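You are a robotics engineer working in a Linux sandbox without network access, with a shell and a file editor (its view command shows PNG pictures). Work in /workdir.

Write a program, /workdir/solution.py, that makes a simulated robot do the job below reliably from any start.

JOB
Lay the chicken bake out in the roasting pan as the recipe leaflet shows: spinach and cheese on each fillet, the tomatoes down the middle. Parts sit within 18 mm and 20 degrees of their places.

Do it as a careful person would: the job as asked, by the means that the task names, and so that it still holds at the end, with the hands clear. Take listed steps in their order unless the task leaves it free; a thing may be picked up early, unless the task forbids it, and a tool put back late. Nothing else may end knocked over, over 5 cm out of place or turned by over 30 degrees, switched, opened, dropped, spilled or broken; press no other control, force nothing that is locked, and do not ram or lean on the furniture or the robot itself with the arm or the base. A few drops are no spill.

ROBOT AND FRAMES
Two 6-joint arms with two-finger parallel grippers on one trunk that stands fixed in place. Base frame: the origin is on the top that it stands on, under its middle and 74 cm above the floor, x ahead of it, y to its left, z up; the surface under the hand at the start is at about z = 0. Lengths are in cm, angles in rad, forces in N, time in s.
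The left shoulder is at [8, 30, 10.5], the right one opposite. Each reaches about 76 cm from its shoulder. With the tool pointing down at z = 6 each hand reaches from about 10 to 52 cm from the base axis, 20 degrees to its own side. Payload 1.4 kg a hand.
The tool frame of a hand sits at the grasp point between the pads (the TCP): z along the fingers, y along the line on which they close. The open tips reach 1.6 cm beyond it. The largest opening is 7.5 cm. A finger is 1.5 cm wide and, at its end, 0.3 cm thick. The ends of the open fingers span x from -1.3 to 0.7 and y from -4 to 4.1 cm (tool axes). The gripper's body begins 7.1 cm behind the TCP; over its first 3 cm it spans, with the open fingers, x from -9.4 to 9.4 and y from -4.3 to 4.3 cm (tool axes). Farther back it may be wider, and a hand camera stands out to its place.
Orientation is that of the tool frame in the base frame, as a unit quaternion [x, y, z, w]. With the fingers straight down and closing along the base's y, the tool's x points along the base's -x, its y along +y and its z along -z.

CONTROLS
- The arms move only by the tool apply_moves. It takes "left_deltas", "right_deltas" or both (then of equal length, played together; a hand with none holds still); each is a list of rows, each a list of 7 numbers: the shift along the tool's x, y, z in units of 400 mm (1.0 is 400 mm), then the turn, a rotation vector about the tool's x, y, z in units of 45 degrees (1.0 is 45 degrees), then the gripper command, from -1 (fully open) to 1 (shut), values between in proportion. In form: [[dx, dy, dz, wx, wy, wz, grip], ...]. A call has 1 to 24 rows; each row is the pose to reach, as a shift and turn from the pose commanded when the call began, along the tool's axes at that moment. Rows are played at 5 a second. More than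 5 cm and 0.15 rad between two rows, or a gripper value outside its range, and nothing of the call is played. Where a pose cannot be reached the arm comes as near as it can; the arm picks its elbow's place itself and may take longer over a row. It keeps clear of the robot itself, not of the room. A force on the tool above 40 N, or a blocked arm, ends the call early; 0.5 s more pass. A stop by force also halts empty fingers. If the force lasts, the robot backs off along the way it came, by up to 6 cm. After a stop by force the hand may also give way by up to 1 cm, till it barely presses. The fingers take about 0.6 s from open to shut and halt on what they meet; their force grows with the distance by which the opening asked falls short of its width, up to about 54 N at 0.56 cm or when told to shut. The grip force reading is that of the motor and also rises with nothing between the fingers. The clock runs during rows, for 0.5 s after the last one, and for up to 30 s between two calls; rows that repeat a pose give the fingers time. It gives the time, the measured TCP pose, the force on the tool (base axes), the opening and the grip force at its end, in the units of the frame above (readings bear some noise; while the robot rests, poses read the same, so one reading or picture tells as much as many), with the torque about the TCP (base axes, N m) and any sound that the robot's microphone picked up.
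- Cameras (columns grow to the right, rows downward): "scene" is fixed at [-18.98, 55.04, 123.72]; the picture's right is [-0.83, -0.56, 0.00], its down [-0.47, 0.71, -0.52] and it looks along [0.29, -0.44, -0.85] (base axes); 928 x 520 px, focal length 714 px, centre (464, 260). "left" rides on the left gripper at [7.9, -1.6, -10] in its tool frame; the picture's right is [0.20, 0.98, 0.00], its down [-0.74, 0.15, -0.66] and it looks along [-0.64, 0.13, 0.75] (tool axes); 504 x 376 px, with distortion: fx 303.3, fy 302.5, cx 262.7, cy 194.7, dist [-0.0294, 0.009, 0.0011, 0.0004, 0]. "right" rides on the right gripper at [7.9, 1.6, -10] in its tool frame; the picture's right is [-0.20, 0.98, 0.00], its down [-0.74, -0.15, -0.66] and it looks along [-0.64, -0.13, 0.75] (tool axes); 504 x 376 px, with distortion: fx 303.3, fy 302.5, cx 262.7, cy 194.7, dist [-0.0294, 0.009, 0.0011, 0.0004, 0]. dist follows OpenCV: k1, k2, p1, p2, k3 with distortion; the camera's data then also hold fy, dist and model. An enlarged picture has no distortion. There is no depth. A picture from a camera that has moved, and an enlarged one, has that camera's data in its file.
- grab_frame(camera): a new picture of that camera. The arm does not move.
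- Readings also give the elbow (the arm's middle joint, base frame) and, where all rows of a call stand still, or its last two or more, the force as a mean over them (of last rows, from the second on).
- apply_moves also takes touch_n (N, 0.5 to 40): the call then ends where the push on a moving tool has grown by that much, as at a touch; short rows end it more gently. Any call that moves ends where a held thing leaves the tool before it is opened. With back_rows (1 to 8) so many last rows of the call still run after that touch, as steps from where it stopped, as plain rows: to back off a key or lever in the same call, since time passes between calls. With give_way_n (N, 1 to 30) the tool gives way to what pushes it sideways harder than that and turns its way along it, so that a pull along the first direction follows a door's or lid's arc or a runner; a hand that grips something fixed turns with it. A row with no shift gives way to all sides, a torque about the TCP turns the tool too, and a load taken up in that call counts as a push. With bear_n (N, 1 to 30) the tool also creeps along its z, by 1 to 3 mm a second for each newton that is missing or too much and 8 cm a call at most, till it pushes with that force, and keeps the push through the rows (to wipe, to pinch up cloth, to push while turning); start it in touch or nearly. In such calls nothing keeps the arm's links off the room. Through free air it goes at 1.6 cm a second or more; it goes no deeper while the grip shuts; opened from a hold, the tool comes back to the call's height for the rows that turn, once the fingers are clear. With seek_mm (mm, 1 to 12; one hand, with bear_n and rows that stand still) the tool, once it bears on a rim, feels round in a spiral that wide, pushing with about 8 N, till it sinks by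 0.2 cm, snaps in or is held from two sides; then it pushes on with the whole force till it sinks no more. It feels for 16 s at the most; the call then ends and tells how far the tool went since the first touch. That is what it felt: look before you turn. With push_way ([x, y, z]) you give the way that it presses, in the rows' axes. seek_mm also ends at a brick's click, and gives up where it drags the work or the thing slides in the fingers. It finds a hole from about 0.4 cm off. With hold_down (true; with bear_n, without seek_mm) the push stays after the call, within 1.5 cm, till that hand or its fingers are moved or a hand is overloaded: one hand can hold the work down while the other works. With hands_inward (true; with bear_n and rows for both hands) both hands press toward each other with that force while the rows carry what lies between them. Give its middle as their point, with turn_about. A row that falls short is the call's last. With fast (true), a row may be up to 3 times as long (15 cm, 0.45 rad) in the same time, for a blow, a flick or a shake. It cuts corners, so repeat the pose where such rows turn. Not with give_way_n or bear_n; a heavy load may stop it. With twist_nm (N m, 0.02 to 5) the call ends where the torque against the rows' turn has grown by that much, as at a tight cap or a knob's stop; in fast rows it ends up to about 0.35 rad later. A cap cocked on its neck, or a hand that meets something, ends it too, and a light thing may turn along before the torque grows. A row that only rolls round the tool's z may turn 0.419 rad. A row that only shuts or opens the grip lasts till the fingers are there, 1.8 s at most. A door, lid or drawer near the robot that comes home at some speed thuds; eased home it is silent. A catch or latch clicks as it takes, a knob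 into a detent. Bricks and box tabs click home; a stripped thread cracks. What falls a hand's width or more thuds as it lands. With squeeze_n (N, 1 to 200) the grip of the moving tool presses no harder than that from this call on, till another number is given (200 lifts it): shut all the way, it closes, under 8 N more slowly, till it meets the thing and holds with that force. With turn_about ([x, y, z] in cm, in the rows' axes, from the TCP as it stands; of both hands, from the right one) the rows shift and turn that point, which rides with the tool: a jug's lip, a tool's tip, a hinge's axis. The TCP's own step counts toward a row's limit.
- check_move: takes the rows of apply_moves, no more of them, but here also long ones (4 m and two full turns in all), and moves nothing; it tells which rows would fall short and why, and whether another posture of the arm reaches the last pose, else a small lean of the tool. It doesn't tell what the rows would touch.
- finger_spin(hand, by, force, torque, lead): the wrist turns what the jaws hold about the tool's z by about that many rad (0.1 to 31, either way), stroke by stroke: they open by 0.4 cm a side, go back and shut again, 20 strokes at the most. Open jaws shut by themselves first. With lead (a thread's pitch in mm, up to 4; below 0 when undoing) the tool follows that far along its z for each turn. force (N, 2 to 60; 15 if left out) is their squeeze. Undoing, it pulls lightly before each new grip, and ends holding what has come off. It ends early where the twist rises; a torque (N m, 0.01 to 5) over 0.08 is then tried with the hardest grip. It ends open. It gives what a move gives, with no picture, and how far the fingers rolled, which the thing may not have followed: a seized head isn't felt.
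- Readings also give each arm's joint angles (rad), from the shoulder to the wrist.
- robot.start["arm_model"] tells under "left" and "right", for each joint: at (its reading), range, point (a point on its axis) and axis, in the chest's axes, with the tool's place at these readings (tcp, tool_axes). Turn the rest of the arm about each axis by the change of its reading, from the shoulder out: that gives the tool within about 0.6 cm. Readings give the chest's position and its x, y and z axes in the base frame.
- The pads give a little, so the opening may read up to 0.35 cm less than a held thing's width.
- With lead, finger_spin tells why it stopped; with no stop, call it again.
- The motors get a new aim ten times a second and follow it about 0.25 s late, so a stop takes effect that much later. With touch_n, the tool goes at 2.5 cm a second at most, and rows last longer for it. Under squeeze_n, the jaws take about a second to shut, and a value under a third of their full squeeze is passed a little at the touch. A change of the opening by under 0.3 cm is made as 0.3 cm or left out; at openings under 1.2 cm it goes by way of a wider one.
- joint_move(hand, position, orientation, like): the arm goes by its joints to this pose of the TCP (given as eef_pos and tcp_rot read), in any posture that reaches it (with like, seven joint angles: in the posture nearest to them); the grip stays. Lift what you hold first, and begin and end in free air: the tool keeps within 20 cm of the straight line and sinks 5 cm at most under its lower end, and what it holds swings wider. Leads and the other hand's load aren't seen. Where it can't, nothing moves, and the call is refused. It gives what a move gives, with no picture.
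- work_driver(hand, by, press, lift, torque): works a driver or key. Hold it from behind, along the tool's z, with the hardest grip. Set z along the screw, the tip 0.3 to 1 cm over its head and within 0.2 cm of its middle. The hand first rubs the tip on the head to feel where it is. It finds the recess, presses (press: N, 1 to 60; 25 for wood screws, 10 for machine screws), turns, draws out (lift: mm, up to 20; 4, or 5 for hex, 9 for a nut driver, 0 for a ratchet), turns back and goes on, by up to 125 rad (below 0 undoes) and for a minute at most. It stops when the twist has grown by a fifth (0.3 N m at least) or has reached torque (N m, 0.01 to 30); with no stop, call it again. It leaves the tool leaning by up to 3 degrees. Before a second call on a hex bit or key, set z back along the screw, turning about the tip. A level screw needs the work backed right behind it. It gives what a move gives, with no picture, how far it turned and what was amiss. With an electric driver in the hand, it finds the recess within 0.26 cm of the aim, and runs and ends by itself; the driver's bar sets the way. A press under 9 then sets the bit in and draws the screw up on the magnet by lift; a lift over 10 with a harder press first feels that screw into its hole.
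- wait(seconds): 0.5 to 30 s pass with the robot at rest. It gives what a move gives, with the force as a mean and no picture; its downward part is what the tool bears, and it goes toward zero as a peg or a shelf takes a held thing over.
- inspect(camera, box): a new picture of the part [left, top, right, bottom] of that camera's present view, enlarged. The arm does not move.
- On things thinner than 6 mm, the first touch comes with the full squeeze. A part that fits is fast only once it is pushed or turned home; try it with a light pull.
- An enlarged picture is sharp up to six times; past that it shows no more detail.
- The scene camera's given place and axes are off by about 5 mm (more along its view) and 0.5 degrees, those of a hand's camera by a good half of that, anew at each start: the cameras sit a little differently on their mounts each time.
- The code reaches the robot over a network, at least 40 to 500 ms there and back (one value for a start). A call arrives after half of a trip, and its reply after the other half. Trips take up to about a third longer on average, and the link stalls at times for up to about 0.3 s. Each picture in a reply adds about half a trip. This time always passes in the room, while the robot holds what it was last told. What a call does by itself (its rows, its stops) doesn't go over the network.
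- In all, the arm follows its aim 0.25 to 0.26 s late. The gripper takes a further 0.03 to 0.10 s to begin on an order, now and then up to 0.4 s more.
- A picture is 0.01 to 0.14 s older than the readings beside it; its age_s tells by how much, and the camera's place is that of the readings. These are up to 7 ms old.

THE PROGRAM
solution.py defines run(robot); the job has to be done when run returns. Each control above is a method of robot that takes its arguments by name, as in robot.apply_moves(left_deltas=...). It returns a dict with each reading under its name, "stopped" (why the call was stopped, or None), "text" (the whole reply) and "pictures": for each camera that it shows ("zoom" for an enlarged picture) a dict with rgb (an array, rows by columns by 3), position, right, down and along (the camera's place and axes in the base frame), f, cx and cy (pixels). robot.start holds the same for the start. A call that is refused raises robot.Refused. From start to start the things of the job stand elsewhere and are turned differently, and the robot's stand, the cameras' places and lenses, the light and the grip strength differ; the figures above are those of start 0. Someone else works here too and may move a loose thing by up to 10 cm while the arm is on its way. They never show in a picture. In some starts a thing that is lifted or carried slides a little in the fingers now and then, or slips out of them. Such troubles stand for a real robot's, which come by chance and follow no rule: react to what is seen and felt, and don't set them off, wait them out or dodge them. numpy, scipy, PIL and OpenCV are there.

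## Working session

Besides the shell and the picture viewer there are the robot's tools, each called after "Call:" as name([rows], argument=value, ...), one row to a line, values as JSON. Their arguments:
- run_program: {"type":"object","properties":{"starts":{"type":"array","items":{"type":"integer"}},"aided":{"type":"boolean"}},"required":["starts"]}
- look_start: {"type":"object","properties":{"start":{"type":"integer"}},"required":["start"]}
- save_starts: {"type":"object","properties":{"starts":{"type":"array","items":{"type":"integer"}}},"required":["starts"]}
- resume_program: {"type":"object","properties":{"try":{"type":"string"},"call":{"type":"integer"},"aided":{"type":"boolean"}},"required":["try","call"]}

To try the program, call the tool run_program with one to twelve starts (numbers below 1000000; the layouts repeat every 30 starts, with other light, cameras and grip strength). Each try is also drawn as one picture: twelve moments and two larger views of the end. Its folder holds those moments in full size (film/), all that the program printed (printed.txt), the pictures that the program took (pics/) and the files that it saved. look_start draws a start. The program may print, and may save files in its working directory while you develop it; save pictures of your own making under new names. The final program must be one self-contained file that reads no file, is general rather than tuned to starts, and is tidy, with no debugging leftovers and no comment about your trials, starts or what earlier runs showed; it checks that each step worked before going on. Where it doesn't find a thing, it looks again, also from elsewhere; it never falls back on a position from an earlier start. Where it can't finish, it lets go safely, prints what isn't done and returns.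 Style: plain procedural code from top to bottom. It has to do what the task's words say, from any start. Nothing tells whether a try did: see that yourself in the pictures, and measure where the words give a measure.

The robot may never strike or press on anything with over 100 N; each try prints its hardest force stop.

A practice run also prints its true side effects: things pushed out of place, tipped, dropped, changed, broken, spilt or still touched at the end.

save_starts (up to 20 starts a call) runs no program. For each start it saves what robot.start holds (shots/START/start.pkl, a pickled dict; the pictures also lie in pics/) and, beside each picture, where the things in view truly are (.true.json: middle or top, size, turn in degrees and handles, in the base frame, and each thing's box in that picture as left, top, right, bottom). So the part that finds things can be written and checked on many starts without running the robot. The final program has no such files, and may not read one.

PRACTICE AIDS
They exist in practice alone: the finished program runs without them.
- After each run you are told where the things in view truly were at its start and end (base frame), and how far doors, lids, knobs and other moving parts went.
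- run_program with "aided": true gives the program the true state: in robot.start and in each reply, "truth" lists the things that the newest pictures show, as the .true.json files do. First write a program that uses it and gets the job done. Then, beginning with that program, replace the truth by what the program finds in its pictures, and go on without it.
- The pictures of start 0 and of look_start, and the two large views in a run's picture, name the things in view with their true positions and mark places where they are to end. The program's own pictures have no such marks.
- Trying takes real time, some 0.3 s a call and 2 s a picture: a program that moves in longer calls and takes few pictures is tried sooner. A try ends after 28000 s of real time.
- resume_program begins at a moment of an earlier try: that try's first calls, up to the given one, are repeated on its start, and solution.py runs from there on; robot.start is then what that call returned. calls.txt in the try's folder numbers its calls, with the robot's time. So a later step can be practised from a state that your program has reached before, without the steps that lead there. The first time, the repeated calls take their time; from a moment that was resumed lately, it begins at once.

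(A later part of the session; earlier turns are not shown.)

```bash
cd /workdir && wc -l src/*.py dev/debug.py && cat src/a_facts.py
```

```text
  201 src/a_facts.py
  312 src/b_world.py
  382 src/c_fit.py
  223 src/d_plan.py
  384 src/e_job.py
   86 dev/debug.py
 1588 total
"""Lay the chicken bake out in the roasting pan as the recipe leaflet shows.

The hand cameras survey the table, and the same pictures calibrate the arms. Each piece is then
looked at, picked, carried, set down and looked at again. Lengths are in cm, angles in rad.
"""
from collections import Counter
from itertools import product

import cv2
import numpy as np
from numpy.lib.stride_tricks import sliding_window_view
from scipy.linalg import block_diag
from scipy.spatial.transform import Rotation

# ---------------------------------------------------------------- the recipe and the things

# The leaflet's steps in their order: piece, and place in the pan's frame (x along its long side).
CORNERS = [(-6.5, 5.5), (6.5, -5.5), (6.5, 5.5), (-6.5, -5.5)]
RECIPE = [
    [('fillet', c) for c in CORNERS],
    [('red tomato', (-9.9, 0)), ('yellow tomato', (-3.3, 0)),
     ('yellow tomato', (3.3, 0)), ('red tomato', (9.9, 0))],
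    [('spinach', c) for c in CORNERS],
    [('mozzarella', c) for c in CORNERS[:2]] + [('cheddar', c) for c in CORNERS[2:]],
]
PLACES = [place for step in RECIPE for place in step]
NEEDED = Counter(name for name, _ in PLACES)
UNDER = {'spinach': 'fillet', 'mozzarella': 'spinach', 'cheddar': 'spinach'}


def circle(radius, n=32):
    a = np.arange(n) * 2 * np.pi / n
    return radius * np.c_[np.cos(a), np.sin(a)]


def rounded_box(length, width, radius):
    a = np.linspace(0, np.pi / 2, 7)
    arc = np.c_[np.cos(a), np.sin(a)] * radius + [length / 2 - radius, width / 2 - radius]
    return np.vstack([arc, arc[::-1] * [-1, 1], -arc, arc[::-1] * [1, -1]])


def solid(outline, layers):
    """Points on a convex body: its outline, scaled, at several heights."""
    return np.vstack([np.c_[outline * scale, np.full(len(outline), z)] for scale, z in layers])


# A fillet's narrow end points along its x.
FILLET_SIDE = np.array([[-5.05, 0.6], [-4.85, 1.15], [-4.5, 1.5], [-4, 1.83], [-3, 2.21], [-2, 2.41],
                        [-1, 2.4], [0, 2.34], [1, 2.26], [2, 2.16], [3, 1.92], [4, 1.48],
                        [4.5, 1.2], [4.9, 0.8], [5.05, 0.35]])
OUTLINE = {
    'fillet': np.vstack([FILLET_SIDE, FILLET_SIDE[::-1] * [1, -1]]),
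    'red tomato': circle(1.45), 'yellow tomato': circle(1.45), 'spinach': circle(2.15),
    'mozzarella': circle(1.85), 'cheddar': circle(1.85),
    'pan': rounded_box(31, 23, 2.6),
    'fillet tray': rounded_box(21, 29, 1.6), 'topping tray': rounded_box(24, 29, 1.6),
}
HEIGHT = {'fillet': 2.2, 'red tomato': 2.6, 'yellow tomato': 2.6, 'spinach': 1.6, 'mozzarella': 1.5,
          'cheddar': 1.5, 'pan': 4.0, 'fillet tray': 1.1, 'topping tray': 1.1}
PIECES = ['fillet', 'red tomato', 'yellow tomato', 'spinach', 'mozzarella', 'cheddar']
VESSELS = ['pan', 'fillet tray', 'topping tray']
FLOOR = 0.4  # thickness of a vessel's bottom

# What makes a thing's edge in a picture, from its underside up. White cheese shows only its top.
BALL = [(0.96 * np.cos(a), 1.3 + 1.33 * np.sin(a)) for a in np.linspace(-1.4, 1.4, 11)]
LAYERS = {
    'fillet': [(0.9, 0.05), (1, 0.8), (0.93, 1.55), ((0.76, 0.67), 2.1)],
    'red tomato': BALL, 'yellow tomato': BALL,
    'spinach': [(0.9, 0.1), (0.99, 0.8), (0.93, 1.5)],
    'mozzarella': [(0.96, 1.35)],
    'cheddar': [(0.9, 0), (0.99, 0.45), (0.99, 1.25), (0.92, 1.48)],
    'pan': [(1, 3.8)], 'fillet tray': [(1, 1.0)], 'topping tray': [(1, 1.0)],
}
BODY = {name: solid(OUTLINE[name], LAYERS[name]) for name in LAYERS}

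# ---------------------------------------------------------------- the robot

HANDS = ('left', 'right')
SIDE = {'left': -1, 'right': 1}
BASE = {'left': np.array([6.0, 30.0, 10.5]), 'right': np.array([6.0, -30.0, 10.5])}
JOINT_LOW = np.array([-2.5, -1.536, 0.035, -1.536, -1.53, -2.06])
JOINT_HIGH = np.array([2.5, 2.06, 3.054, 1.536, 1.53, 2.06])
SHOULDER, UPPER_ARM, FOREARM, WRIST, ELBOW_BEND = 2.0, 26.4, 25.22, 7.4, 0.2402
WRIST_TO_TCP = np.array([4.4, 0.0, 16.63])
TIP = 1.6  # how far the fingertips reach beyond the TCP
WIDE_OPEN = 7.5

# The right hand's camera in its tool frame (columns: right, down, along); the left one mirrors it.
CAMERA_PLACE = {hand: np.array([7.9, 1.6 * SIDE[hand], -10.0]) for hand in HANDS}
CAMERA_AXES = {'right': np.array([[-0.2032, -0.7393, -0.6419], [0.9791, -0.1524, -0.1345],
                                  [0.0017, -0.6558, 0.7549]])}
CAMERA_AXES['left'] = CAMERA_AXES['right'] * [[-1, 1, 1], [1, -1, -1], [-1, 1, 1]]

# Cross sections of a finger in the tool frame: z, least x, greatest x, thickness.
FINGER = np.array([[1.6, -0.7, 0.7, 0.3], [-1.0, -2.0, 0.7, 0.85], [-4.0, -4.5, 0.8, 1.9],
                   [-6.0, -8.5, 1.0, 2.7]])

# What must not meet the robot, as balls (x, y, z, radius) in the right hand's tool frame.
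HAND_BALLS = np.array([[8.6, 2.0, -10.8, 2.0], [4.3, 0.3, -12.6, 1.5], [-4.4, 0, -13, 4.0],
                       [-1, 0, -9, 2.5], [-8, 0, -9, 2.5]])
FINGER_BALLS = np.array([[-0.1, 0, 0.9, 1.1], [-0.1, 0.15, -1.1, 1.4], [0.1, 1.1, -3.6, 1.3],
                         [-0.3, 1.6, -6.2, 1.7], [-3, 0.35, -2.8, 1.8], [-5, 0.95, -5.6, 2.3],
                         [-8.1, 1.4, -5.9, 1.9]])
WRIST_MOTOR = np.array([-7.0, 0, 0, 3.5])  # from the wrist's middle; it does not roll with the hand

# The robot's parts as rounded boxes: middle, half sizes, radius.
ARM_FOOT = (0, 0.1, -6.2), (0.25, 7.2, 0), 3.6
ARM_SHOULDER = (1.2, 0, -0.3), (0.4, 0, 0.4), 4.7
ARM_UPPER = (0.2, 0, 13), (0.7, 1.4, 13), 2.2
TRUNK = [((-0.3, 0, 0), (0, 0, 3.8), 5.1), ((-1, 0, 30), (0, 0, 30), 2.0)]


def turn(axis, angle):
    """Rotation matrix about x, y or z (0, 1, 2); a stack of them for an array of angles."""
    i, j = (axis + 1) % 3, (axis + 2) % 3
    rot = np.zeros(np.shape(angle) + (3, 3))
    rot[..., axis, axis] = 1
    rot[..., i, i] = rot[..., j, j] = np.cos(angle)
    rot[..., j, i] = np.sin(angle)
    rot[..., i, j] = -np.sin(angle)
    return rot


def wrap(angle):
    return (angle + np.pi) % (2 * np.pi) - np.pi


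def attitude(heading, tilt):
    """Fingers down and closing level, across the heading; tilt swings their tips along it."""
    return turn(2, heading) @ turn(1, np.pi - tilt)


def forward(hand, q):
    """Place and axes of the tool for the six joint angles, or for a stack of postures."""
    q = np.moveaxis(q, -1, 0)
    fore = q[1] + q[2] - ELBOW_BEND
    pitch = q[1] + q[2] + q[3]
    out = SHOULDER + UPPER_ARM * np.sin(q[1]) + FOREARM * np.sin(fore) + WRIST * np.sin(pitch)
    up = UPPER_ARM * np.cos(q[1]) + FOREARM * np.cos(fore) + WRIST * np.cos(pitch)
    rot = turn(2, q[0]) @ turn(1, pitch) @ turn(0, q[4]) @ turn(2, q[5])
    wrist = np.stack([out * np.cos(q[0]), out * np.sin(q[0]), up], -1)
    return BASE[hand] + wrist + rot @ WRIST_TO_TCP, rot


def inverse(hand, place, rot):
    """Joint angles for one tool pose or a stack of them; NaN beyond the arm's length."""
    w = place - rot @ WRIST_TO_TCP - BASE[hand]
    q0 = np.arctan2(w[..., 1], w[..., 0])
    m = turn(2, -q0) @ rot
    pitch = np.arctan2(m[..., 0, 2], m[..., 2, 2]) % (2 * np.pi)
    out = np.hypot(w[..., 0], w[..., 1]) - SHOULDER - WRIST * np.sin(pitch)
    up = w[..., 2] - WRIST * np.cos(pitch)
    cos = (out ** 2 + up ** 2 - UPPER_ARM ** 2 - FOREARM ** 2) / (2 * UPPER_ARM * FOREARM)
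    bend = np.arccos(np.where(abs(cos) <= 1, cos, np.nan))
    q1 = np.arctan2(out, up) - np.arctan2(FOREARM * np.sin(bend), UPPER_ARM + FOREARM * cos)
    q2 = bend + ELBOW_BEND
    return np.stack([q0, q1, q2, pitch - q1 - q2, -np.arcsin(np.clip(m[..., 1, 2], -1, 1)),
                     np.arctan2(m[..., 1, 0], m[..., 1, 1])], -1)


def joint_room(q):
    """How far the tightest joint is from its limit; below zero where the pose is out of reach."""
    return np.nan_to_num(np.minimum(q - JOINT_LOW, JOINT_HIGH - q), nan=-9).min(-1)


def box_distance(points, middle, half, radius):
    return np.linalg.norm(np.maximum(abs(points - middle) - half, 0), axis=-1) - radius


def wrist_motor(hand, q):
    place, rot = forward(hand, q)
    return place - rot @ WRIST_TO_TCP + rot @ turn(2, -q[..., 5]) @ WRIST_MOTOR[:3]


def body_room(hand, postures, gap):
    """Distance of a hand from the trunk and from both arms, given both arms' joint angles."""
    q = postures[hand]
    place, rot = forward(hand, q)
    finger = FINGER_BALLS + [0, gap / 2, 0, 0]
    balls = np.vstack([HAND_BALLS * [1, SIDE[hand], 1, 1], finger, finger * [1, -1, 1, 1]])
    points = balls[:, :3] @ np.swapaxes(rot, -1, -2) + place[..., None, :]
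    points = np.concatenate([points, wrist_motor(hand, q)[..., None, :]], -2)
    distances = [box_distance(points, *part) for part in TRUNK]
    for arm, q in postures.items():
        turned = (points - BASE[arm]) @ turn(2, q[..., 0])
        distances += [box_distance(points - BASE[arm], *ARM_FOOT), box_distance(turned, *ARM_SHOULDER),
                      box_distance((turned - [SHOULDER, 0, 0]) @ turn(1, q[..., 1]), *ARM_UPPER)]
    return (np.min(distances, 0) - np.r_[balls[:, 3], WRIST_MOTOR[3]]).min(-1)


def read_joints(hand, reply):
    a, side = reply[hand + '_joint angles'], SIDE[hand]
    return np.array([side * a[0], a[1], a[3], a[4], side * (a[5] - np.pi / 2), side * a[6]])


def finger_sections(gap, side):
    """The four corners of each cross section of one finger, in the tool frame."""
    return np.array([[[x, side * (gap / 2 + y), z] for x in (low, high) for y in (0, thick)]
                     for z, low, high, thick in FINGER])
```

```bash
cd /workdir && cat src/b_world.py
```

```text
# ---------------------------------------------------------------- what is known of the world

# One vector with its covariance holds each arm's errors and each thing's x, y, underside z and yaw.
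OFFSETS, SHIFT, MOUNT_TURN, MOUNT_SHIFT = slice(0, 6), slice(6, 9), slice(9, 12), slice(12, 15)
EDGE_BIAS = {name: 15 + k for k, name in enumerate(BODY)}
ARM_DOUBT = np.r_[np.radians([1.5, 1.5, 1.5, 4, 2.5, 2.5]), [0.5] * 3, [0.005] * 3, [0.3] * 3,
                  [0.7] * len(BODY)]
ARM_AT = {'left': 0, 'right': len(ARM_DOUBT)}
SWAY_DOUBT = np.radians([0.12, 0.15, 0.15, 0.2, 0.2, 0.2])  # play of the joints, anew in each look
VESSEL_DOUBT = [1, 1, 0.05, 0.1]

# Maps of the table seen from above: columns along x, rows along y.
CELL, MAP_LOW, MAP_SIZE = 0.25, np.array([-4.0, -68.0]), (288, 592)
GRID = MAP_LOW + CELL * np.dstack(np.meshgrid(np.arange(MAP_SIZE[0]), np.arange(MAP_SIZE[1])))
FIXTURES = ([(rounded_box(7.6, 20.4, 0.3) + (5.6, y), 1.0) for y in (-30, 30)]  # outline, height
            + [(circle(4.2) + (6, y), 40.0) for y in (-30, 30)] + [(circle(6) + (-1, 0), 40.0)])
LEAFLET_WIDTH, LEAFLET_LEAN = 42, np.radians(22)
WALLS = {'pan': [(1.1, 3.0), (1.5, 2.0), (1.9, 1.0), (2.3, FLOOR)],  # steps inward: inset, height
         'fillet tray': [(0.9, FLOOR)], 'topping tray': [(0.9, FLOOR)]}


def new_world(start):
    joints = {hand: read_joints(hand, start) for hand in HANDS}
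    return {
        'x': np.zeros(2 * len(ARM_DOUBT)), 'cov': np.diag(np.tile(ARM_DOUBT, 2) ** 2),
        'things': [], 'leaflet': None,
        'reply': start, 'home': joints,
        'aim': dict(joints),  # the posture last commanded
        'adrift': dict.fromkeys(HANDS, False),  # whether a stop has left that posture in doubt
        'gap': dict.fromkeys(HANDS, WIDE_OPEN), 'held': dict.fromkeys(HANDS),
        'sway': dict.fromkeys(HANDS, np.zeros(6)),
        'cast': dict.fromkeys(HANDS, np.zeros(2)),  # each camera's colour cast
        'stale': True,  # whether a survey is due
        'surveys': 0, 'idle': 0,  # surveys in all, and since a piece was last touched
        'counted': 0,  # pieces found in the last survey
        'attempts': Counter(), 'passed': set(),  # by place of the recipe
    }


def arm_errors(world, hand):
    return world['x'][ARM_AT[hand]:ARM_AT[hand] + len(ARM_DOUBT)]


def arm_shift(world, hand, errors):
    """The readings place the TCP well at the start posture, whatever the joint offsets are."""
    home = world['home'][hand]
    return errors[SHIFT] + forward(hand, home)[0] - forward(hand, home + errors[OFFSETS])[0]


def true_tool(world, hand, q, errors=None):
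    """Where the tool truly is when its joints read q."""
    errors = arm_errors(world, hand) if errors is None else errors
    place, rot = forward(hand, q + errors[OFFSETS])
    return place + arm_shift(world, hand, errors), rot


def joints_for(world, hand, place, rot):
    """The joint readings at which the tool truly has this pose."""
    errors = arm_errors(world, hand)
    q = inverse(hand, place - arm_shift(world, hand, errors), rot)
    return q - errors[OFFSETS] - world['sway'][hand]


def add_thing(world, name, pose, doubt=None):
    thing = {'name': name, 'at': len(world['x']), 'seen': 0, 'missed': 0, 'vote': 0}
    world['x'] = np.r_[world['x'], pose]
    world['cov'] = block_diag(world['cov'], np.diag(np.square(doubt or fresh_doubt(name, pose[2]))))
    world['things'].append(thing)
    return thing


def pose_of(world, thing):
    return world['x'][thing['at']:thing['at'] + 4].copy()


def reset_thing(world, thing, pose):
    """Put a thing at a pose that the next pictures are free to correct."""
    part = slice(thing['at'], thing['at'] + 4)
    world['x'][part] = pose
    world['cov'][part, :] = world['cov'][:, part] = 0
    world['cov'][part, part] = np.diag(np.square(fresh_doubt(thing['name'], pose[2])))


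def fresh_doubt(name, height):
    if name in VESSELS:
        return VESSEL_DOUBT
    return [1, 1, 0.05 if height < 1 else 0.2, 0.2 if name == 'fillet' else 0.001]


def things_named(world, *names):
    return [thing for thing in world['things'] if thing['name'] in names]


def count_pieces(world, *names):
    """How many such pieces are known, on the table or in a hand."""
    return sum(thing['name'] in names for thing in [*world['things'], *world['held'].values()] if thing)


def to_table(pose, points):
    """From a thing's frame to the table's, for points of two or three coordinates."""
    n = np.shape(points)[-1]
    return points @ turn(2, pose[3])[:n, :n].T + pose[:n]


def to_thing(pose, points):
    n = np.shape(points)[-1]
    return (points - pose[:n]) @ turn(2, pose[3])[:n, :n]


def covers(world, thing, spot, margin=0.0):
    """Whether a spot lies inside a thing's outline by more than the margin."""
    local = to_thing(pose_of(world, thing), spot[:2])
    outline = OUTLINE[thing['name']].astype(np.float32)
    return cv2.pointPolygonTest(outline, (float(local[0]), float(local[1])), True) > margin


def load_on(world, piece):
    """The pieces that lie on a piece."""
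    level = pose_of(world, piece)[2] + 0.6 * HEIGHT[piece['name']]
    return [other for other in things_named(world, *PIECES)
            if pose_of(world, other)[2] > level and covers(world, piece, pose_of(world, other), -1.0)]


def cells(points):
    """Index of the map's cells under the points."""
    index = np.rint((points[..., :2] - MAP_LOW) / CELL).astype(int)
    return np.clip(index[..., 1], 0, MAP_SIZE[1] - 1), np.clip(index[..., 0], 0, MAP_SIZE[0] - 1)


def paint(image, outline, value):
    cv2.fillConvexPoly(image, np.rint((outline - MAP_LOW) / CELL * 16).astype(np.int32), float(value),
                       shift=4)


def relief(world, without=()):
    """Maps of the height of everything on the table, and of which thing is uppermost."""
    height, owner = np.zeros((2, MAP_SIZE[1], MAP_SIZE[0]), np.float32)
    for thing in sorted(world['things'], key=lambda t: (t['name'] in PIECES, pose_of(world, t)[2])):
        if thing in without:
            continue
        name, pose = thing['name'], pose_of(world, thing)
        outline = OUTLINE[name]
        paint(height, to_table(pose, outline), pose[2] + HEIGHT[name])
        paint(owner, to_table(pose, outline), thing['at'])
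        for inset, z in WALLS.get(name, []):
            paint(height, to_table(pose, outline * (1 - inset / outline.max(0))), z)
    if world['leaflet'] is not None:
        for back in np.arange(0, 5, 0.5):
            outline = to_table(world['leaflet'], rounded_box(15, LEAFLET_WIDTH + 2, 0.1) + [7.5 + back, 0])
            paint(height, outline, (back + 0.5) / np.tan(LEAFLET_LEAN))
            paint(owner, outline, 1)
    for outline, z in FIXTURES:
        paint(height, outline, z)
        paint(owner, outline, 1)
    return height, owner


# ---------------------------------------------------------------- pictures

def ramp(value, zero, one):
    return np.clip((value - zero) / (one - zero), 0, 1)


def make_view(world, hand, picture):
    """A hand camera's picture without distortion, with a map per kind of thing of its colour."""
    f, cx, cy = picture['f'], picture['cx'], picture['cy']
    lens = np.array([[f, 0, cx], [0, picture.get('fy', f), cy], [0, 0, 1]])
    ideal = np.array([[f, 0, cx], [0, f, cy], [0, 0, 1]])
    rgb = cv2.undistort(np.ascontiguousarray(picture['rgb']), lens,
                        np.array(picture.get('dist', np.zeros(5)), float), None, ideal)
    log = np.log(cv2.GaussianBlur(rgb.astype(np.float32), (0, 0), 0.8) + 8)
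    light, red, yellow = log.mean(2), log[..., 0] - log[..., 1], log[..., 1] - log[..., 2]
    grey = (red < 0.09) & (red > -0.15) & (abs(yellow) < 0.16) & (light > 4.6) & (light < 5.4)
    if grey.mean() > 0.05:
        world['cast'][hand] = np.array([np.median(red[grey]), np.median(yellow[grey])])
    red, yellow = red - float(world['cast'][hand][0]), yellow - float(world['cast'][hand][1])
    orange = np.sqrt(np.maximum(red + yellow + 0.1, 0)) * 1.5 * ramp(red, -0.08, 0.0)
    green = ramp(0.3 * yellow - red, 0.03, 0.16) * ramp(red, 0.12, 0.04) * ramp(light, 5.2, 4.8)
    ink = {'fillet': ramp(red - 0.7 * yellow, 0.0, 0.2) * ramp(red, 1.1, 0.8),
           'red tomato': ramp(red - 0.5 * yellow, 0.25, 0.7),
           'yellow tomato': orange, 'cheddar': orange,
           'spinach': cv2.morphologyEx(green, cv2.MORPH_CLOSE, np.ones((5, 5)))}
    ink.update(dict.fromkeys(VESSELS, ramp(red + yellow, 0.35, 0.1)))
    dark = -cv2.morphologyEx(light, cv2.MORPH_OPEN, np.ones((5, 5)))
    edge = {name: [image] for name, image in ink.items()}
    edge.update(spinach=[0.6 * (ink['spinach'] + dark)],
                mozzarella=[6 * light, -3.5 * light, 10 * yellow * ramp(yellow, 0.3, 0.15)])
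    view = {'hand': hand, 'q': read_joints(hand, world['reply']), 'sway': np.zeros(6), 'lens': ideal,
            'ink': ink, 'edge': edge, 'light': light, 'hue': red / np.maximum(yellow, 0.1),
            'gap': world['reply'][hand + '_finger_gap']}
    view['open'] = open_part(view, world['held'][hand])
    return view


def project(view, cam, points):
    eye, axes = cam
    ray = (points - eye) @ axes @ view['lens'].T
    return ray[..., :2] / np.maximum(ray[..., 2:], 1)


def mount(hand, errors):
    """The camera's place and axes in the tool frame."""
    return (CAMERA_PLACE[hand] + errors[MOUNT_SHIFT],
            Rotation.from_rotvec(errors[MOUNT_TURN]).as_matrix() @ CAMERA_AXES[hand])


def camera(world, view, errors=None, sway=None):
    """The camera's true place and axes over the table."""
    hand = view['hand']
    errors = arm_errors(world, hand) if errors is None else errors
    place, rot = true_tool(world, hand, view['q'] + (view['sway'] if sway is None else sway), errors)
    eye, axes = mount(hand, errors)
    return place + rot @ eye, rot @ axes


def open_part(view, held):
    """Mask of the pixels that show neither the gripper nor what it holds."""
    mask = np.zeros(view['light'].shape, np.uint8)
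    mask[3:295, 3:-3] = 1
    parts = [finger_sections(view['gap'], side)[k:k + 2].reshape(-1, 3)
             for side in (-1, 1) for k in range(len(FINGER) - 1)]
    if held:
        parts.append(held['points'])
    cam = CAMERA_PLACE[view['hand']], CAMERA_AXES[view['hand']]
    for part in parts:
        hull = cv2.convexHull(project(view, cam, part).astype(np.int32))
        cv2.fillConvexPoly(mask, hull, 0)
        cv2.polylines(mask, [hull], True, 0, 20)
    return mask.astype(np.float32)


def sample(image, pixels):
    pixels = np.atleast_2d(pixels).astype(np.float32)
    flat = pixels.reshape(-1, 1, 2)
    return cv2.remap(image, flat, None, cv2.INTER_LINEAR).reshape(pixels.shape[:-1])


def on_plane(view, cam, pixel, z):
    """The point at height z that a pixel shows."""
    eye, axes = cam
    ray = axes @ np.linalg.solve(view['lens'], [*pixel, 1])
    return eye + ray * (z - eye[2]) / ray[2]


def from_above(view, cam, image, z):
    """An image laid onto the map as if all it shows were at height z; zero where seen too flat."""
    eye, axes = cam
    plane = np.array([[CELL, 0, MAP_LOW[0] - eye[0]], [0, CELL, MAP_LOW[1] - eye[1]],
                      [0, 0, z - eye[2]]])
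    top = cv2.warpPerspective(image, view['lens'] @ axes.T @ plane, MAP_SIZE,
                              flags=cv2.INTER_LINEAR | cv2.WARP_INVERSE_MAP)
    steep = np.zeros_like(top)
    paint(steep, circle(1.5 * (eye[2] - z)) + eye[:2], 1)
    return top * steep


def band(name, yaw, inner, outer):
    """Averaging kernel over the band between two offsets from a thing's outline."""
    half = OUTLINE[name].max(0)
    size = int((np.linalg.norm(OUTLINE[name], axis=1).max() + 2) / CELL)
    kernel = np.zeros((2 * size + 1, 2 * size + 1), np.float32)
    for offset, value in ((outer, 1), (inner, 0)):
        if offset > -half.min():
            outline = to_table([0, 0, 0, yaw], OUTLINE[name] * (1 + offset / half))
            cv2.fillConvexPoly(kernel, np.rint((outline / CELL + size) * 16).astype(np.int32), value,
                               shift=4)
    return kernel / kernel.sum()


def smooth(image, kernel):
    return cv2.filter2D(image, -1, kernel, borderType=cv2.BORDER_CONSTANT)


def white_discs(view, cam, shown):
    """Map of how well a closed round edge encloses a plain, bright, colourless spot."""
    light = from_above(view, cam, view['light'], 1.9)
    slope = cv2.Sobel(light, -1, 1, 0, scale=1 / 8) + 1j * cv2.Sobel(light, -1, 0, 1, scale=1 / 8)
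    lines = slope ** 2 / (abs(slope) ** 2 + 0.012 ** 2) * cv2.erode(shown, None)
    ring = band('mozzarella', 0, -0.35, 0.2)
    steps = np.arange(len(ring)) - len(ring) // 2
    across = 2 * np.arctan2(steps[:, None], steps[None, :])
    score = (smooth(lines.real.astype(np.float32), ring * np.cos(across))
             + smooth(lines.imag.astype(np.float32), ring * np.sin(across)))
    core = band('mozzarella', 0, -9, -1.1)
    grey = smooth(from_above(view, cam, view['ink']['pan'], 1.9), core)
    plain = smooth(abs(slope).astype(np.float32), core) < 0.025
    return 1.3 * score * plain * (grey > 0.6) * (light > 4.3)


def spot_pieces(world, view):
    """Likely pieces in a picture: name, pixel and yaw of each."""
    cam = camera(world, view)
    shown = from_above(view, cam, view['open'], 1.9)
    spots = []
    for name in PIECES:
        yaws = np.arange(12) * np.pi / 12 if name == 'fillet' else [0.0]
        if name == 'mozzarella':
            scores = np.array([white_discs(view, cam, shown)])
        else:
            ink = from_above(view, cam, view['ink'][name] * view['open'], 1.9)
            scores = np.array([smooth(ink, band(name, yaw, -9, -0.15))
                               - smooth(ink, band(name, yaw, 0.5, 1.2)) for yaw in yaws])
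        best = scores.max(0)
        for row, col in np.argwhere((best > 0.55) & (best == cv2.dilate(best, np.ones((13, 13))))):
            pixel = project(view, cam, np.r_[GRID[row, col], 1.9])
            hue = np.median(sample(view['hue'], pixel + circle(6)))
            if {'yellow tomato': hue < 0.23, 'cheddar': 0.23 <= hue < 0.55}.get(name, True):
                spots.append({'name': name, 'pixel': pixel, 'yaw': yaws[scores[:, row, col].argmax()],
                              'score': best[row, col], 'view': view})
    return spots
```

```bash
cd /workdir && cat src/c_fit.py
```

```text
# ---------------------------------------------------------------- fitting the world to the pictures

EDGE_NOISE = {'mozzarella': 4.0, 'spinach': 3.0, 'pan': 3.0}  # pixels, where it is not 2


def silhouette(view, cam, name, pose):
    """Points round a thing's edge as the camera sees it: in its frame, as pixels, and outward."""
    body = BODY[name]
    if name in VESSELS:
        flat, order = body[:, :2], np.arange(len(body))
    else:
        flat = project(view, cam, to_table(pose, body))
        order = cv2.convexHull(flat.astype(np.float32), returnPoints=False)[:, 0]
    order = np.r_[order, order[0]]
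    way = np.r_[0, np.cumsum(np.linalg.norm(np.diff(flat[order], axis=0), axis=1))]
    count = 72 if name in VESSELS else 40 if name == 'fillet' else 28
    marks = (np.arange(count) + 0.5) * way[-1] / count
    local = np.stack([np.interp(marks, way, body[order, k]) for k in range(3)], 1)
    pixel = project(view, cam, to_table(pose, local))
    along = np.roll(pixel, -1, 0) - np.roll(pixel, 1, 0)
    normal = along[:, ::-1] * [1, -1] / (np.linalg.norm(along, axis=1, keepdims=True) + 1e-9)
    outward = project(view, cam, to_table(pose, local * [1.02, 1.02, 1])) - pixel
    return local, pixel, normal * np.sign(np.sign((outward * normal).sum(1)).sum())


def unhidden(maps, eye, points, at):
    """Which points the camera sees past all things but the one they belong to."""
    height, owner = maps
    rise = np.arange(0.5, 14, 0.4)[:, None, None]
    ray = points + (eye - points) * rise / (eye[2] - points[:, 2:])
    return ~((height[cells(ray)] > ray[..., 2]) & (owner[cells(ray)] != at)).any(0)


def find_edges(view, name, pixel, normal, reach):
    """How far out from each pixel the thing's colour ends, and whether there is such an edge."""
    half = 3 if name == 'mozzarella' else 6
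    steps = np.arange(-2 * reach - half, 2 * reach + half + 1) / 2
    line = pixel[:, None] + steps[None, :, None] * normal[:, None]
    kernel = np.r_[np.ones(half), 0, -np.ones(half)] / half
    drop = np.max([sliding_window_view(sample(image, line), len(kernel), 1) @ kernel
                   for image in view['edge'][name]], 0)
    steps = steps[half:-half]
    peak = (drop >= np.roll(drop, 1, 1)) & (drop >= np.roll(drop, -1, 1)) & (abs(steps) < reach)
    best = (np.minimum(drop, 1.5) * peak * np.exp(-(steps / reach) ** 2)).argmax(1)
    each = np.arange(len(pixel))
    return steps[best], (drop * peak)[each, best] > 0.25, sample(view['open'], line).min(1) > 0.99


def fit_outline(view, cam, maps, name, at, guess, reaches):
    """Slide a thing's outline from the guess onto its edges in one picture."""
    pose, sighting = np.array(guess, float), None
    doubt = np.array([1, 1, 0.5, 0.15 if name == 'fillet' or name in VESSELS else 0.001])
    for reach in reaches:
        local, pixel, normal = silhouette(view, cam, name, pose)
        points = to_table(pose, local)
        offset, found, free = find_edges(view, name, pixel, normal, reach)
        free &= unhidden(maps, cam[0], points, at)
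        free &= np.linalg.norm(points[:, :2] - cam[0][:2], axis=1) < 1.5 * (cam[0][2] - points[:, 2])
        if name in VESSELS:
            beyond = points + 0.8 * (points - pose[:3]) / np.linalg.norm(local, axis=1, keepdims=True)
            table = cells(cam[0] + (beyond - cam[0]) * cam[0][2] / (cam[0][2] - beyond[:, 2:]))
            free &= (maps[1][table] == 0) | ((maps[1][table] == at) & (maps[0][table] > 3.5))
        found &= free
        edge = pixel + offset[:, None] * normal
        slope = np.stack([((project(view, cam, to_table(pose + d, local)) - pixel) * normal).sum(1) / 0.01
                          for d in np.eye(4) * 0.01], 1)
        step = np.zeros(4)
        for scale in (reach, reach / 2, 1.5):
            weight = found / (1 + ((offset - slope @ step) / scale) ** 2) / 4
            step = np.linalg.solve(slope.T @ (slope * weight[:, None]) + np.diag(doubt ** -2),
                                   slope.T @ (weight * offset) - (pose - guess) / doubt ** 2)
        pose = pose + step
        miss = np.where(found, abs(offset - slope @ step), 9)[free]
        slack = {'spinach': 0.22, 'fillet': 0.18, 'pan': 0.3}.get(name, 0.14)
        slack = max(1.3, slack * view['lens'][0, 0] / np.linalg.norm(pose[:3] - cam[0]))
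        sighting = {'view': view, 'name': name, 'at': at, 'pose': pose, 'local': local[found],
                    'edge': edge[found], 'normal': normal[found], 'shown': free.mean(),
                    'share': (miss < slack).sum() / max(free.sum(), 1),
                    'cost': np.minimum(miss / slack, 2).sum() / max(free.sum(), 1)}
        if found.sum() < 4:
            break
    return sighting


def misses(view, cam, sightings, x, errors, nudge=np.zeros(4)):
    """Pixels by which the things' outlines pass the edges found for them."""
    points = np.vstack([to_table(x[s['at']:s['at'] + 4] + nudge, s['local']) for s in sightings])
    edge, normal = (np.vstack([s[key] for s in sightings]) for key in ('edge', 'normal'))
    bias = np.concatenate([[errors[EDGE_BIAS[s['name']]] * s['local'].any()] * len(s['edge'])
                           for s in sightings])
    return ((project(view, cam, points) - edge) * normal).sum(1) + bias


def adjust(world, sightings, scales=(6, 3, 2, 1.5), sway=SWAY_DOUBT):
    """Bring the arms' errors and the things' poses in line with the sightings, by least squares."""
    views = list({id(s['view']): s['view'] for s in sightings}.values())
    size, arm = len(world['x']), len(ARM_DOUBT)
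    prior = np.r_[world['x'], np.zeros(6 * len(views))]
    known = block_diag(np.linalg.inv(world['cov']), np.diag(np.tile(sway, len(views)) ** -2))
    x = prior.copy()
    for scale in scales:
        normal, pull = known.copy(), known @ (prior - x)
        for k, view in enumerate(views):
            mine = [s for s in sightings if s['view'] is view]
            own = np.r_[ARM_AT[view['hand']] + np.arange(arm), size + 6 * k + np.arange(6)]
            cam = camera(world, view, x[own[:arm]], x[own[arm:]])
            miss = misses(view, cam, mine, x, x[own])
            slope = np.zeros((len(miss), len(x)))
            for column, d in zip(own, np.eye(len(own)) * 1e-4):
                trial = x[own] + d
                moved = camera(world, view, trial[:arm], trial[arm:])
                slope[:, column] = (misses(view, moved, mine, x, trial) - miss) / 1e-4
            at = np.concatenate([[s['at']] * len(s['edge']) for s in mine])
            for column, d in enumerate(np.eye(4) * 1e-4):
                slope[np.arange(len(miss)), at + column] = (misses(view, cam, mine, x, x[own], d) - miss) / 1e-4
            noise = np.concatenate([[EDGE_NOISE.get(s['name'], 2.0)] * len(s['edge']) for s in mine])
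            weight = 1 / (1 + (miss / scale) ** 2) / noise ** 2
            normal += slope.T @ (slope * weight[:, None])
            pull -= slope.T @ (weight * miss)
        x += np.linalg.solve(normal, pull)
    world['x'], world['cov'] = x[:size], np.linalg.inv(normal)[:size, :size]
    for k, view in enumerate(views):
        view['sway'] = x[size + 6 * k:size + 6 * k + 6]


def calibrate_mount(world, hand, views):
    """The fingertips, seen in every picture, tell where the camera sits on the hand."""
    view = views[0]
    light = np.percentile([np.exp(v['light']) for v in views], 70, axis=0)
    tips = np.array([[0.7, side * (view['gap'] / 2 + 0.15), TIP] for side in (-1, 1)])
    errors = arm_errors(world, hand)
    expected = project(view, mount(hand, errors), tips)
    found = []
    for u, v in expected.astype(int):
        window = light[v - 30:v + 30, u - 35:u + 35]
        rows, cols = np.nonzero(window < np.percentile(window, [3, 70]).mean())
        found.append([u - 35 + cols[rows <= rows.min() + 2].mean(), v - 30 + rows.min() - 1.5])
    miss = (found - expected).ravel()
    if abs(miss).max() < 25:
        slope = np.zeros((4, len(world['x'])))
        for k, d in enumerate(np.eye(len(errors)) * 1e-4):
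            slope[:, ARM_AT[hand] + k] = (project(view, mount(hand, errors + d), tips) - expected).ravel() / 1e-4
        gain = world['cov'] @ slope.T @ np.linalg.inv(slope @ world['cov'] @ slope.T + np.eye(4))
        world['x'] += gain @ miss
        world['cov'] -= gain @ slope @ world['cov']


def calibrate_roughly(world, spots):
    """First values for the arms' errors, from pieces whose middles show in several pictures."""
    spots = sorted((s for s in spots if s['score'] > 0.7 and s['name'] != 'mozzarella'),
                   key=lambda s: -s['score'])
    trial = dict(world)
    for radius in (2.5, 2.0, 1.5, 1.2):
        places = np.array([on_plane(s['view'], camera(trial, s['view']), s['pixel'], 1.5) for s in spots])
        trial = dict(world, things=[])
        sightings, left = [], list(range(len(spots)))
        while left:
            name, middle = spots[left[0]]['name'], places[left[0]]
            for _ in range(3):
                near = [k for k in left if spots[k]['name'] == name
                        and np.linalg.norm(places[k] - middle) < radius * (1.5 if name == 'fillet' else 1)]
                middle = places[near].mean(0)
            left = [k for k in left[1:] if k not in near]
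            if len(near) > 2:
                pose = [*middle[:2], 0.3 + HEIGHT[name] / 2, 0]
                at = add_thing(trial, name, pose, [5, 5, 0.2, 0.001])['at']
                sightings += [{'view': spots[k]['view'], 'name': name, 'at': at, 'local': np.zeros((2, 3)),
                               'edge': np.tile(spots[k]['pixel'], (2, 1)), 'normal': np.eye(2)} for k in near]
        if not sightings:
            return
        adjust(trial, sightings, (30, 12, 6, 4))
    world['x'] = trial['x'][:len(world['x'])]


def mosaic(world, views, z, images):
    """Mean over the views, on the map, of the images that a function gives for each view."""
    total = 0
    for view in views:
        cam = camera(world, view)
        total = total + np.array([from_above(view, cam, image * view['open'], z)
                                  for image in (1, *images(view))])
    return total[1:] / (total[0] + 0.5)


def vessel_marks(view):
    light, grey = view['light'], view['ink']['pan']
    crinkle = ramp(cv2.blur(abs(light - cv2.blur(light, (9, 9))), (9, 9)), 0.012, 0.035)
    return 2 * grey - 1, crinkle * grey, view['ink']['fillet'], view['ink']['spinach']


def best_match(score, yaws):
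    """The pose on the map at which a score map, made for each yaw, is highest, and that score."""
    peaks = [(cv2.minMaxLoc(score(yaw)), yaw) for yaw in yaws]
    (_, best, _, (col, row)), yaw = max(peaks, key=lambda peak: peak[0][1])
    return np.r_[GRID[row, col], 0, yaw], best


def find_vessels(world, views):
    """Find the pan, the trays and the leaflet's foot, all grey on wood. What they hold moves along."""
    yaws, taken = np.radians(np.arange(-180, 0, 3)), np.zeros(MAP_SIZE[::-1], np.float32)
    for name in VESSELS:
        grey, foil, pink, green = mosaic(world, views, HEIGHT[name], vessel_marks)
        inside = 2 * {'pan': foil, 'fillet tray': pink, 'topping tray': green}[name] - 3 * taken
        old = things_named(world, name)
        if old and name != 'pan':
            inside = inside + 0.5 * (np.linalg.norm(GRID - pose_of(world, old[0])[:2], axis=2) < 15)
        pose, score = best_match(lambda yaw: smooth(grey, band(name, yaw, -1.5, 0) - 0.5 * band(name, yaw, 0.1, 1.2))
                                 + smooth(inside.astype(np.float32), band(name, yaw, -99, -2.5)), yaws)
        if score < 0.7:
            world['things'] = [t for t in world['things'] if t not in old]
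            continue
        paint(taken, to_table(pose, OUTLINE[name]), 1)
        if not old:
            add_thing(world, name, pose)
            continue
        before = pose_of(world, old[0])
        pose[3] = before[3] + wrap(2 * (pose[3] - before[3])) / 2
        if np.linalg.norm(pose[:2] - before[:2]) + 15 * abs(pose[3] - before[3]) > 1.3:
            for piece in [p for p in things_named(world, *PIECES) if covers(world, old[0], pose_of(world, p))]:
                was = pose_of(world, piece)
                now = np.r_[to_table(pose, to_thing(before, was[:3])), was[3] + pose[3] - before[3]]
                reset_thing(world, piece, now)
            reset_thing(world, old[0], pose)
    grey = mosaic(world, views, 0, vessel_marks)[0] * (1 - taken) * (GRID[..., 0] > 42).astype(np.float32)
    steps = np.dstack(np.meshgrid(*[np.arange(-90, 91) * CELL] * 2))

    def foot(yaw):
        back, along = np.moveaxis(to_thing([0, 0, 0, yaw], steps), 2, 0)
        kernel = np.sign(back) * (abs(back) < 2) * (abs(along) < LEAFLET_WIDTH / 2)
        return smooth(grey, kernel / abs(kernel).sum())

    pose, score = best_match(foot, np.radians(np.arange(-14, 15, 2)))
    if score > 0.4:
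        world['leaflet'] = pose


def fits_of(world, views, maps, name, at, pose, reaches):
    """A thing's outline fitted in every view that shows some of it."""
    fits = []
    for view in views:
        cam = camera(world, view)
        if sample(view['open'], project(view, cam, to_table(pose, BODY[name]))).mean() > 0.12:
            fits.append(fit_outline(view, cam, maps, name, at, pose, reaches))
    return fits


def is_seen(fit):
    if fit['name'] in VESSELS:
        return fit['shown'] > 0.1 and fit['share'] > 0.55
    return fit['shown'] > 0.45 and fit['share'] > 0.68


def is_missed(fit):
    return fit['shown'] > (0.2 if fit['name'] in VESSELS else 0.6) and fit['share'] < 0.4


def narrow_end_vote(world, fits, maps):
    """Above zero where a fillet's outline fits better as it is than turned end for end."""
    vote = 0
    for fit in fits:
        if fit['shown'] > 0.7:
            other = fit_outline(fit['view'], camera(world, fit['view']), maps, 'fillet', fit['at'],
                                fit['pose'] + [0, 0, 0, np.pi], (6, 4))
            vote += (other['cost'] - fit['cost']) * (is_seen(fit) or is_seen(other))
    return vote


def check_thing(world, views, maps, thing):
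    """A known thing's outline fitted in the views; a fillet is turned end for end if they say so."""
    name, at = thing['name'], thing['at']
    reaches = (14, 8, 5) if name in VESSELS else (12, 6, 4)
    fits = fits_of(world, views, maps, name, at, pose_of(world, thing), reaches)
    if name == 'fillet':
        thing['vote'] = min(thing['vote'] + narrow_end_vote(world, fits, maps), 2)
        if thing['vote'] < 0:
            thing['vote'] *= -1
            world['x'][at + 3] += np.pi
            fits = fits_of(world, views, maps, name, at, pose_of(world, thing), reaches)
    thing['seen'], thing['missed'] = sum(map(is_seen, fits)), sum(map(is_missed, fits))
    return [fit for fit in fits if is_seen(fit)]


def resting_poses(world, maps, spot):
    """Where on its line of sight a spotted piece could rest on what is known to be there."""
    view, name = spot['view'], spot['name']
    cam = camera(world, view)
    middle = LAYERS[name][0][1] if name == 'mozzarella' else HEIGHT[name] / 2
    for z in np.arange(6, -0.1, -0.2):
        place = on_plane(view, cam, spot['pixel'], z + middle)
        ground = maps[0][cells(place)]
        if z - 0.15 < ground < z + 0.15:
            for yaw in (0, np.pi) if name == 'fillet' else (0,):
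                yield np.r_[place[:2], ground, spot['yaw'] + yaw]


def is_known(world, spot):
    """Whether a known piece of that colour shows where one was spotted."""
    view, name = spot['view'], spot['name']
    cam = camera(world, view)
    alike = ('cheddar', 'yellow tomato') if name in ('cheddar', 'yellow tomato') else (name,)
    for piece in things_named(world, *alike):
        pixels = project(view, cam, to_table(pose_of(world, piece), BODY[piece['name']]))
        if cv2.pointPolygonTest(cv2.convexHull(pixels.astype(np.float32)), tuple(spot['pixel']), False) > 0:
            return True
    return False


def add_new_pieces(world, views, spots):
    """Take into the world each spotted piece that it lacks and that the pictures bear out."""
    sightings, maps = [], relief(world)
    for spot in sorted(spots, key=lambda s: (PIECES.index(s['name']), -s['score'])):
        view, name = spot['view'], spot['name']
        if is_known(world, spot) or (name == 'mozzarella' and count_pieces(world, name) >= NEEDED[name]):
            continue
        cam = camera(world, view)
        fits = [(fit_outline(view, cam, maps, name, -1, pose, (10, 6, 4)), pose[2])
                for pose in resting_poses(world, maps, spot)]
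        fits = [(fit, z) for fit, z in fits
                if fit['shown'] > 0.65 and fit['share'] > 0.8 and abs(fit['pose'][2] - z) < 1]
        if not fits:
            continue
        fit, z = min(fits, key=lambda f: f[0]['cost'] + 0.3 * abs(f[0]['pose'][2] - f[1]))
        ray = fit['pose'][:3] - cam[0]
        pose = np.r_[fit['pose'][:3] + ray * (z - fit['pose'][2]) / ray[2], fit['pose'][3]]
        piece = add_thing(world, name, pose)
        seen = check_thing(world, views, maps, piece)
        if piece['seen'] < max(min(len(views), 2), 2 * piece['missed']):
            world['things'].remove(piece)
            continue
        sightings += seen
        maps = relief(world)
    return sightings


def check_things(world, views):
    """Sightings of the known things. A piece that is plainly gone is forgotten, unless it is covered."""
    maps, sightings = relief(world), []
    for thing in sorted(world['things'], key=lambda t: -pose_of(world, t)[2]):
        covered = thing['name'] in PIECES and load_on(world, thing)
        if covered and thing['name'] != 'fillet':
            continue
        seen = check_thing(world, views, maps, thing)
        if thing['name'] in PIECES and not covered and thing['missed'] > thing['seen']:
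            world['things'].remove(thing)
        else:
            sightings += seen
    return sightings


def observe_table(world, views):
    """Bring the world up to date with pictures of the whole table."""
    spots = [spot for view in views for spot in spot_pieces(world, view)]
    if not world['things']:
        calibrate_roughly(world, spots)
    for thing in world['things']:
        reset_thing(world, thing, pose_of(world, thing))
    find_vessels(world, views)
    adjust(world, check_things(world, views) + add_new_pieces(world, views, spots))


def observe_near(world, view):
    """Bring the world up to date with one picture. False if it shows that a vessel has been moved."""
    hand, maps = view['hand'], relief(world)
    own = ARM_AT[hand] + np.arange(9)
    world['cov'][own, own] += (0.03 * ARM_DOUBT[:9]) ** 2
    rough = [fit for thing in world['things'] for fit in
             fits_of(world, [view], maps, thing['name'], thing['at'], pose_of(world, thing), (20, 10, 5))]
    adjust(dict(world, cov=world['cov'] * 1e-3), list(filter(is_seen, rough)), (12, 6, 3, 2), 3 * SWAY_DOUBT)
    sightings, cam = check_things(world, [view]), camera(world, view)
    in_place = not any(vessel['missed'] for vessel in things_named(world, *VESSELS))
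    for fit in sightings:
        thing = next(thing for thing in world['things'] if thing['at'] == fit['at'])
        pixels = abs(misses(view, cam, [fit], world['x'], arm_errors(world, hand))).mean()
        off = pixels * np.linalg.norm(to_table(fit['pose'], fit['local']) - cam[0], axis=1).mean() / view['lens'][0, 0]
        if thing['name'] in VESSELS:
            in_place &= off < 0.5
        elif off > 0.25:
            reset_thing(world, thing, pose_of(world, thing))
    if in_place:
        adjust(world, sightings + add_new_pieces(world, [view], spot_pieces(world, view)))
    world['sway'][hand] = view['sway']
    return in_place
```

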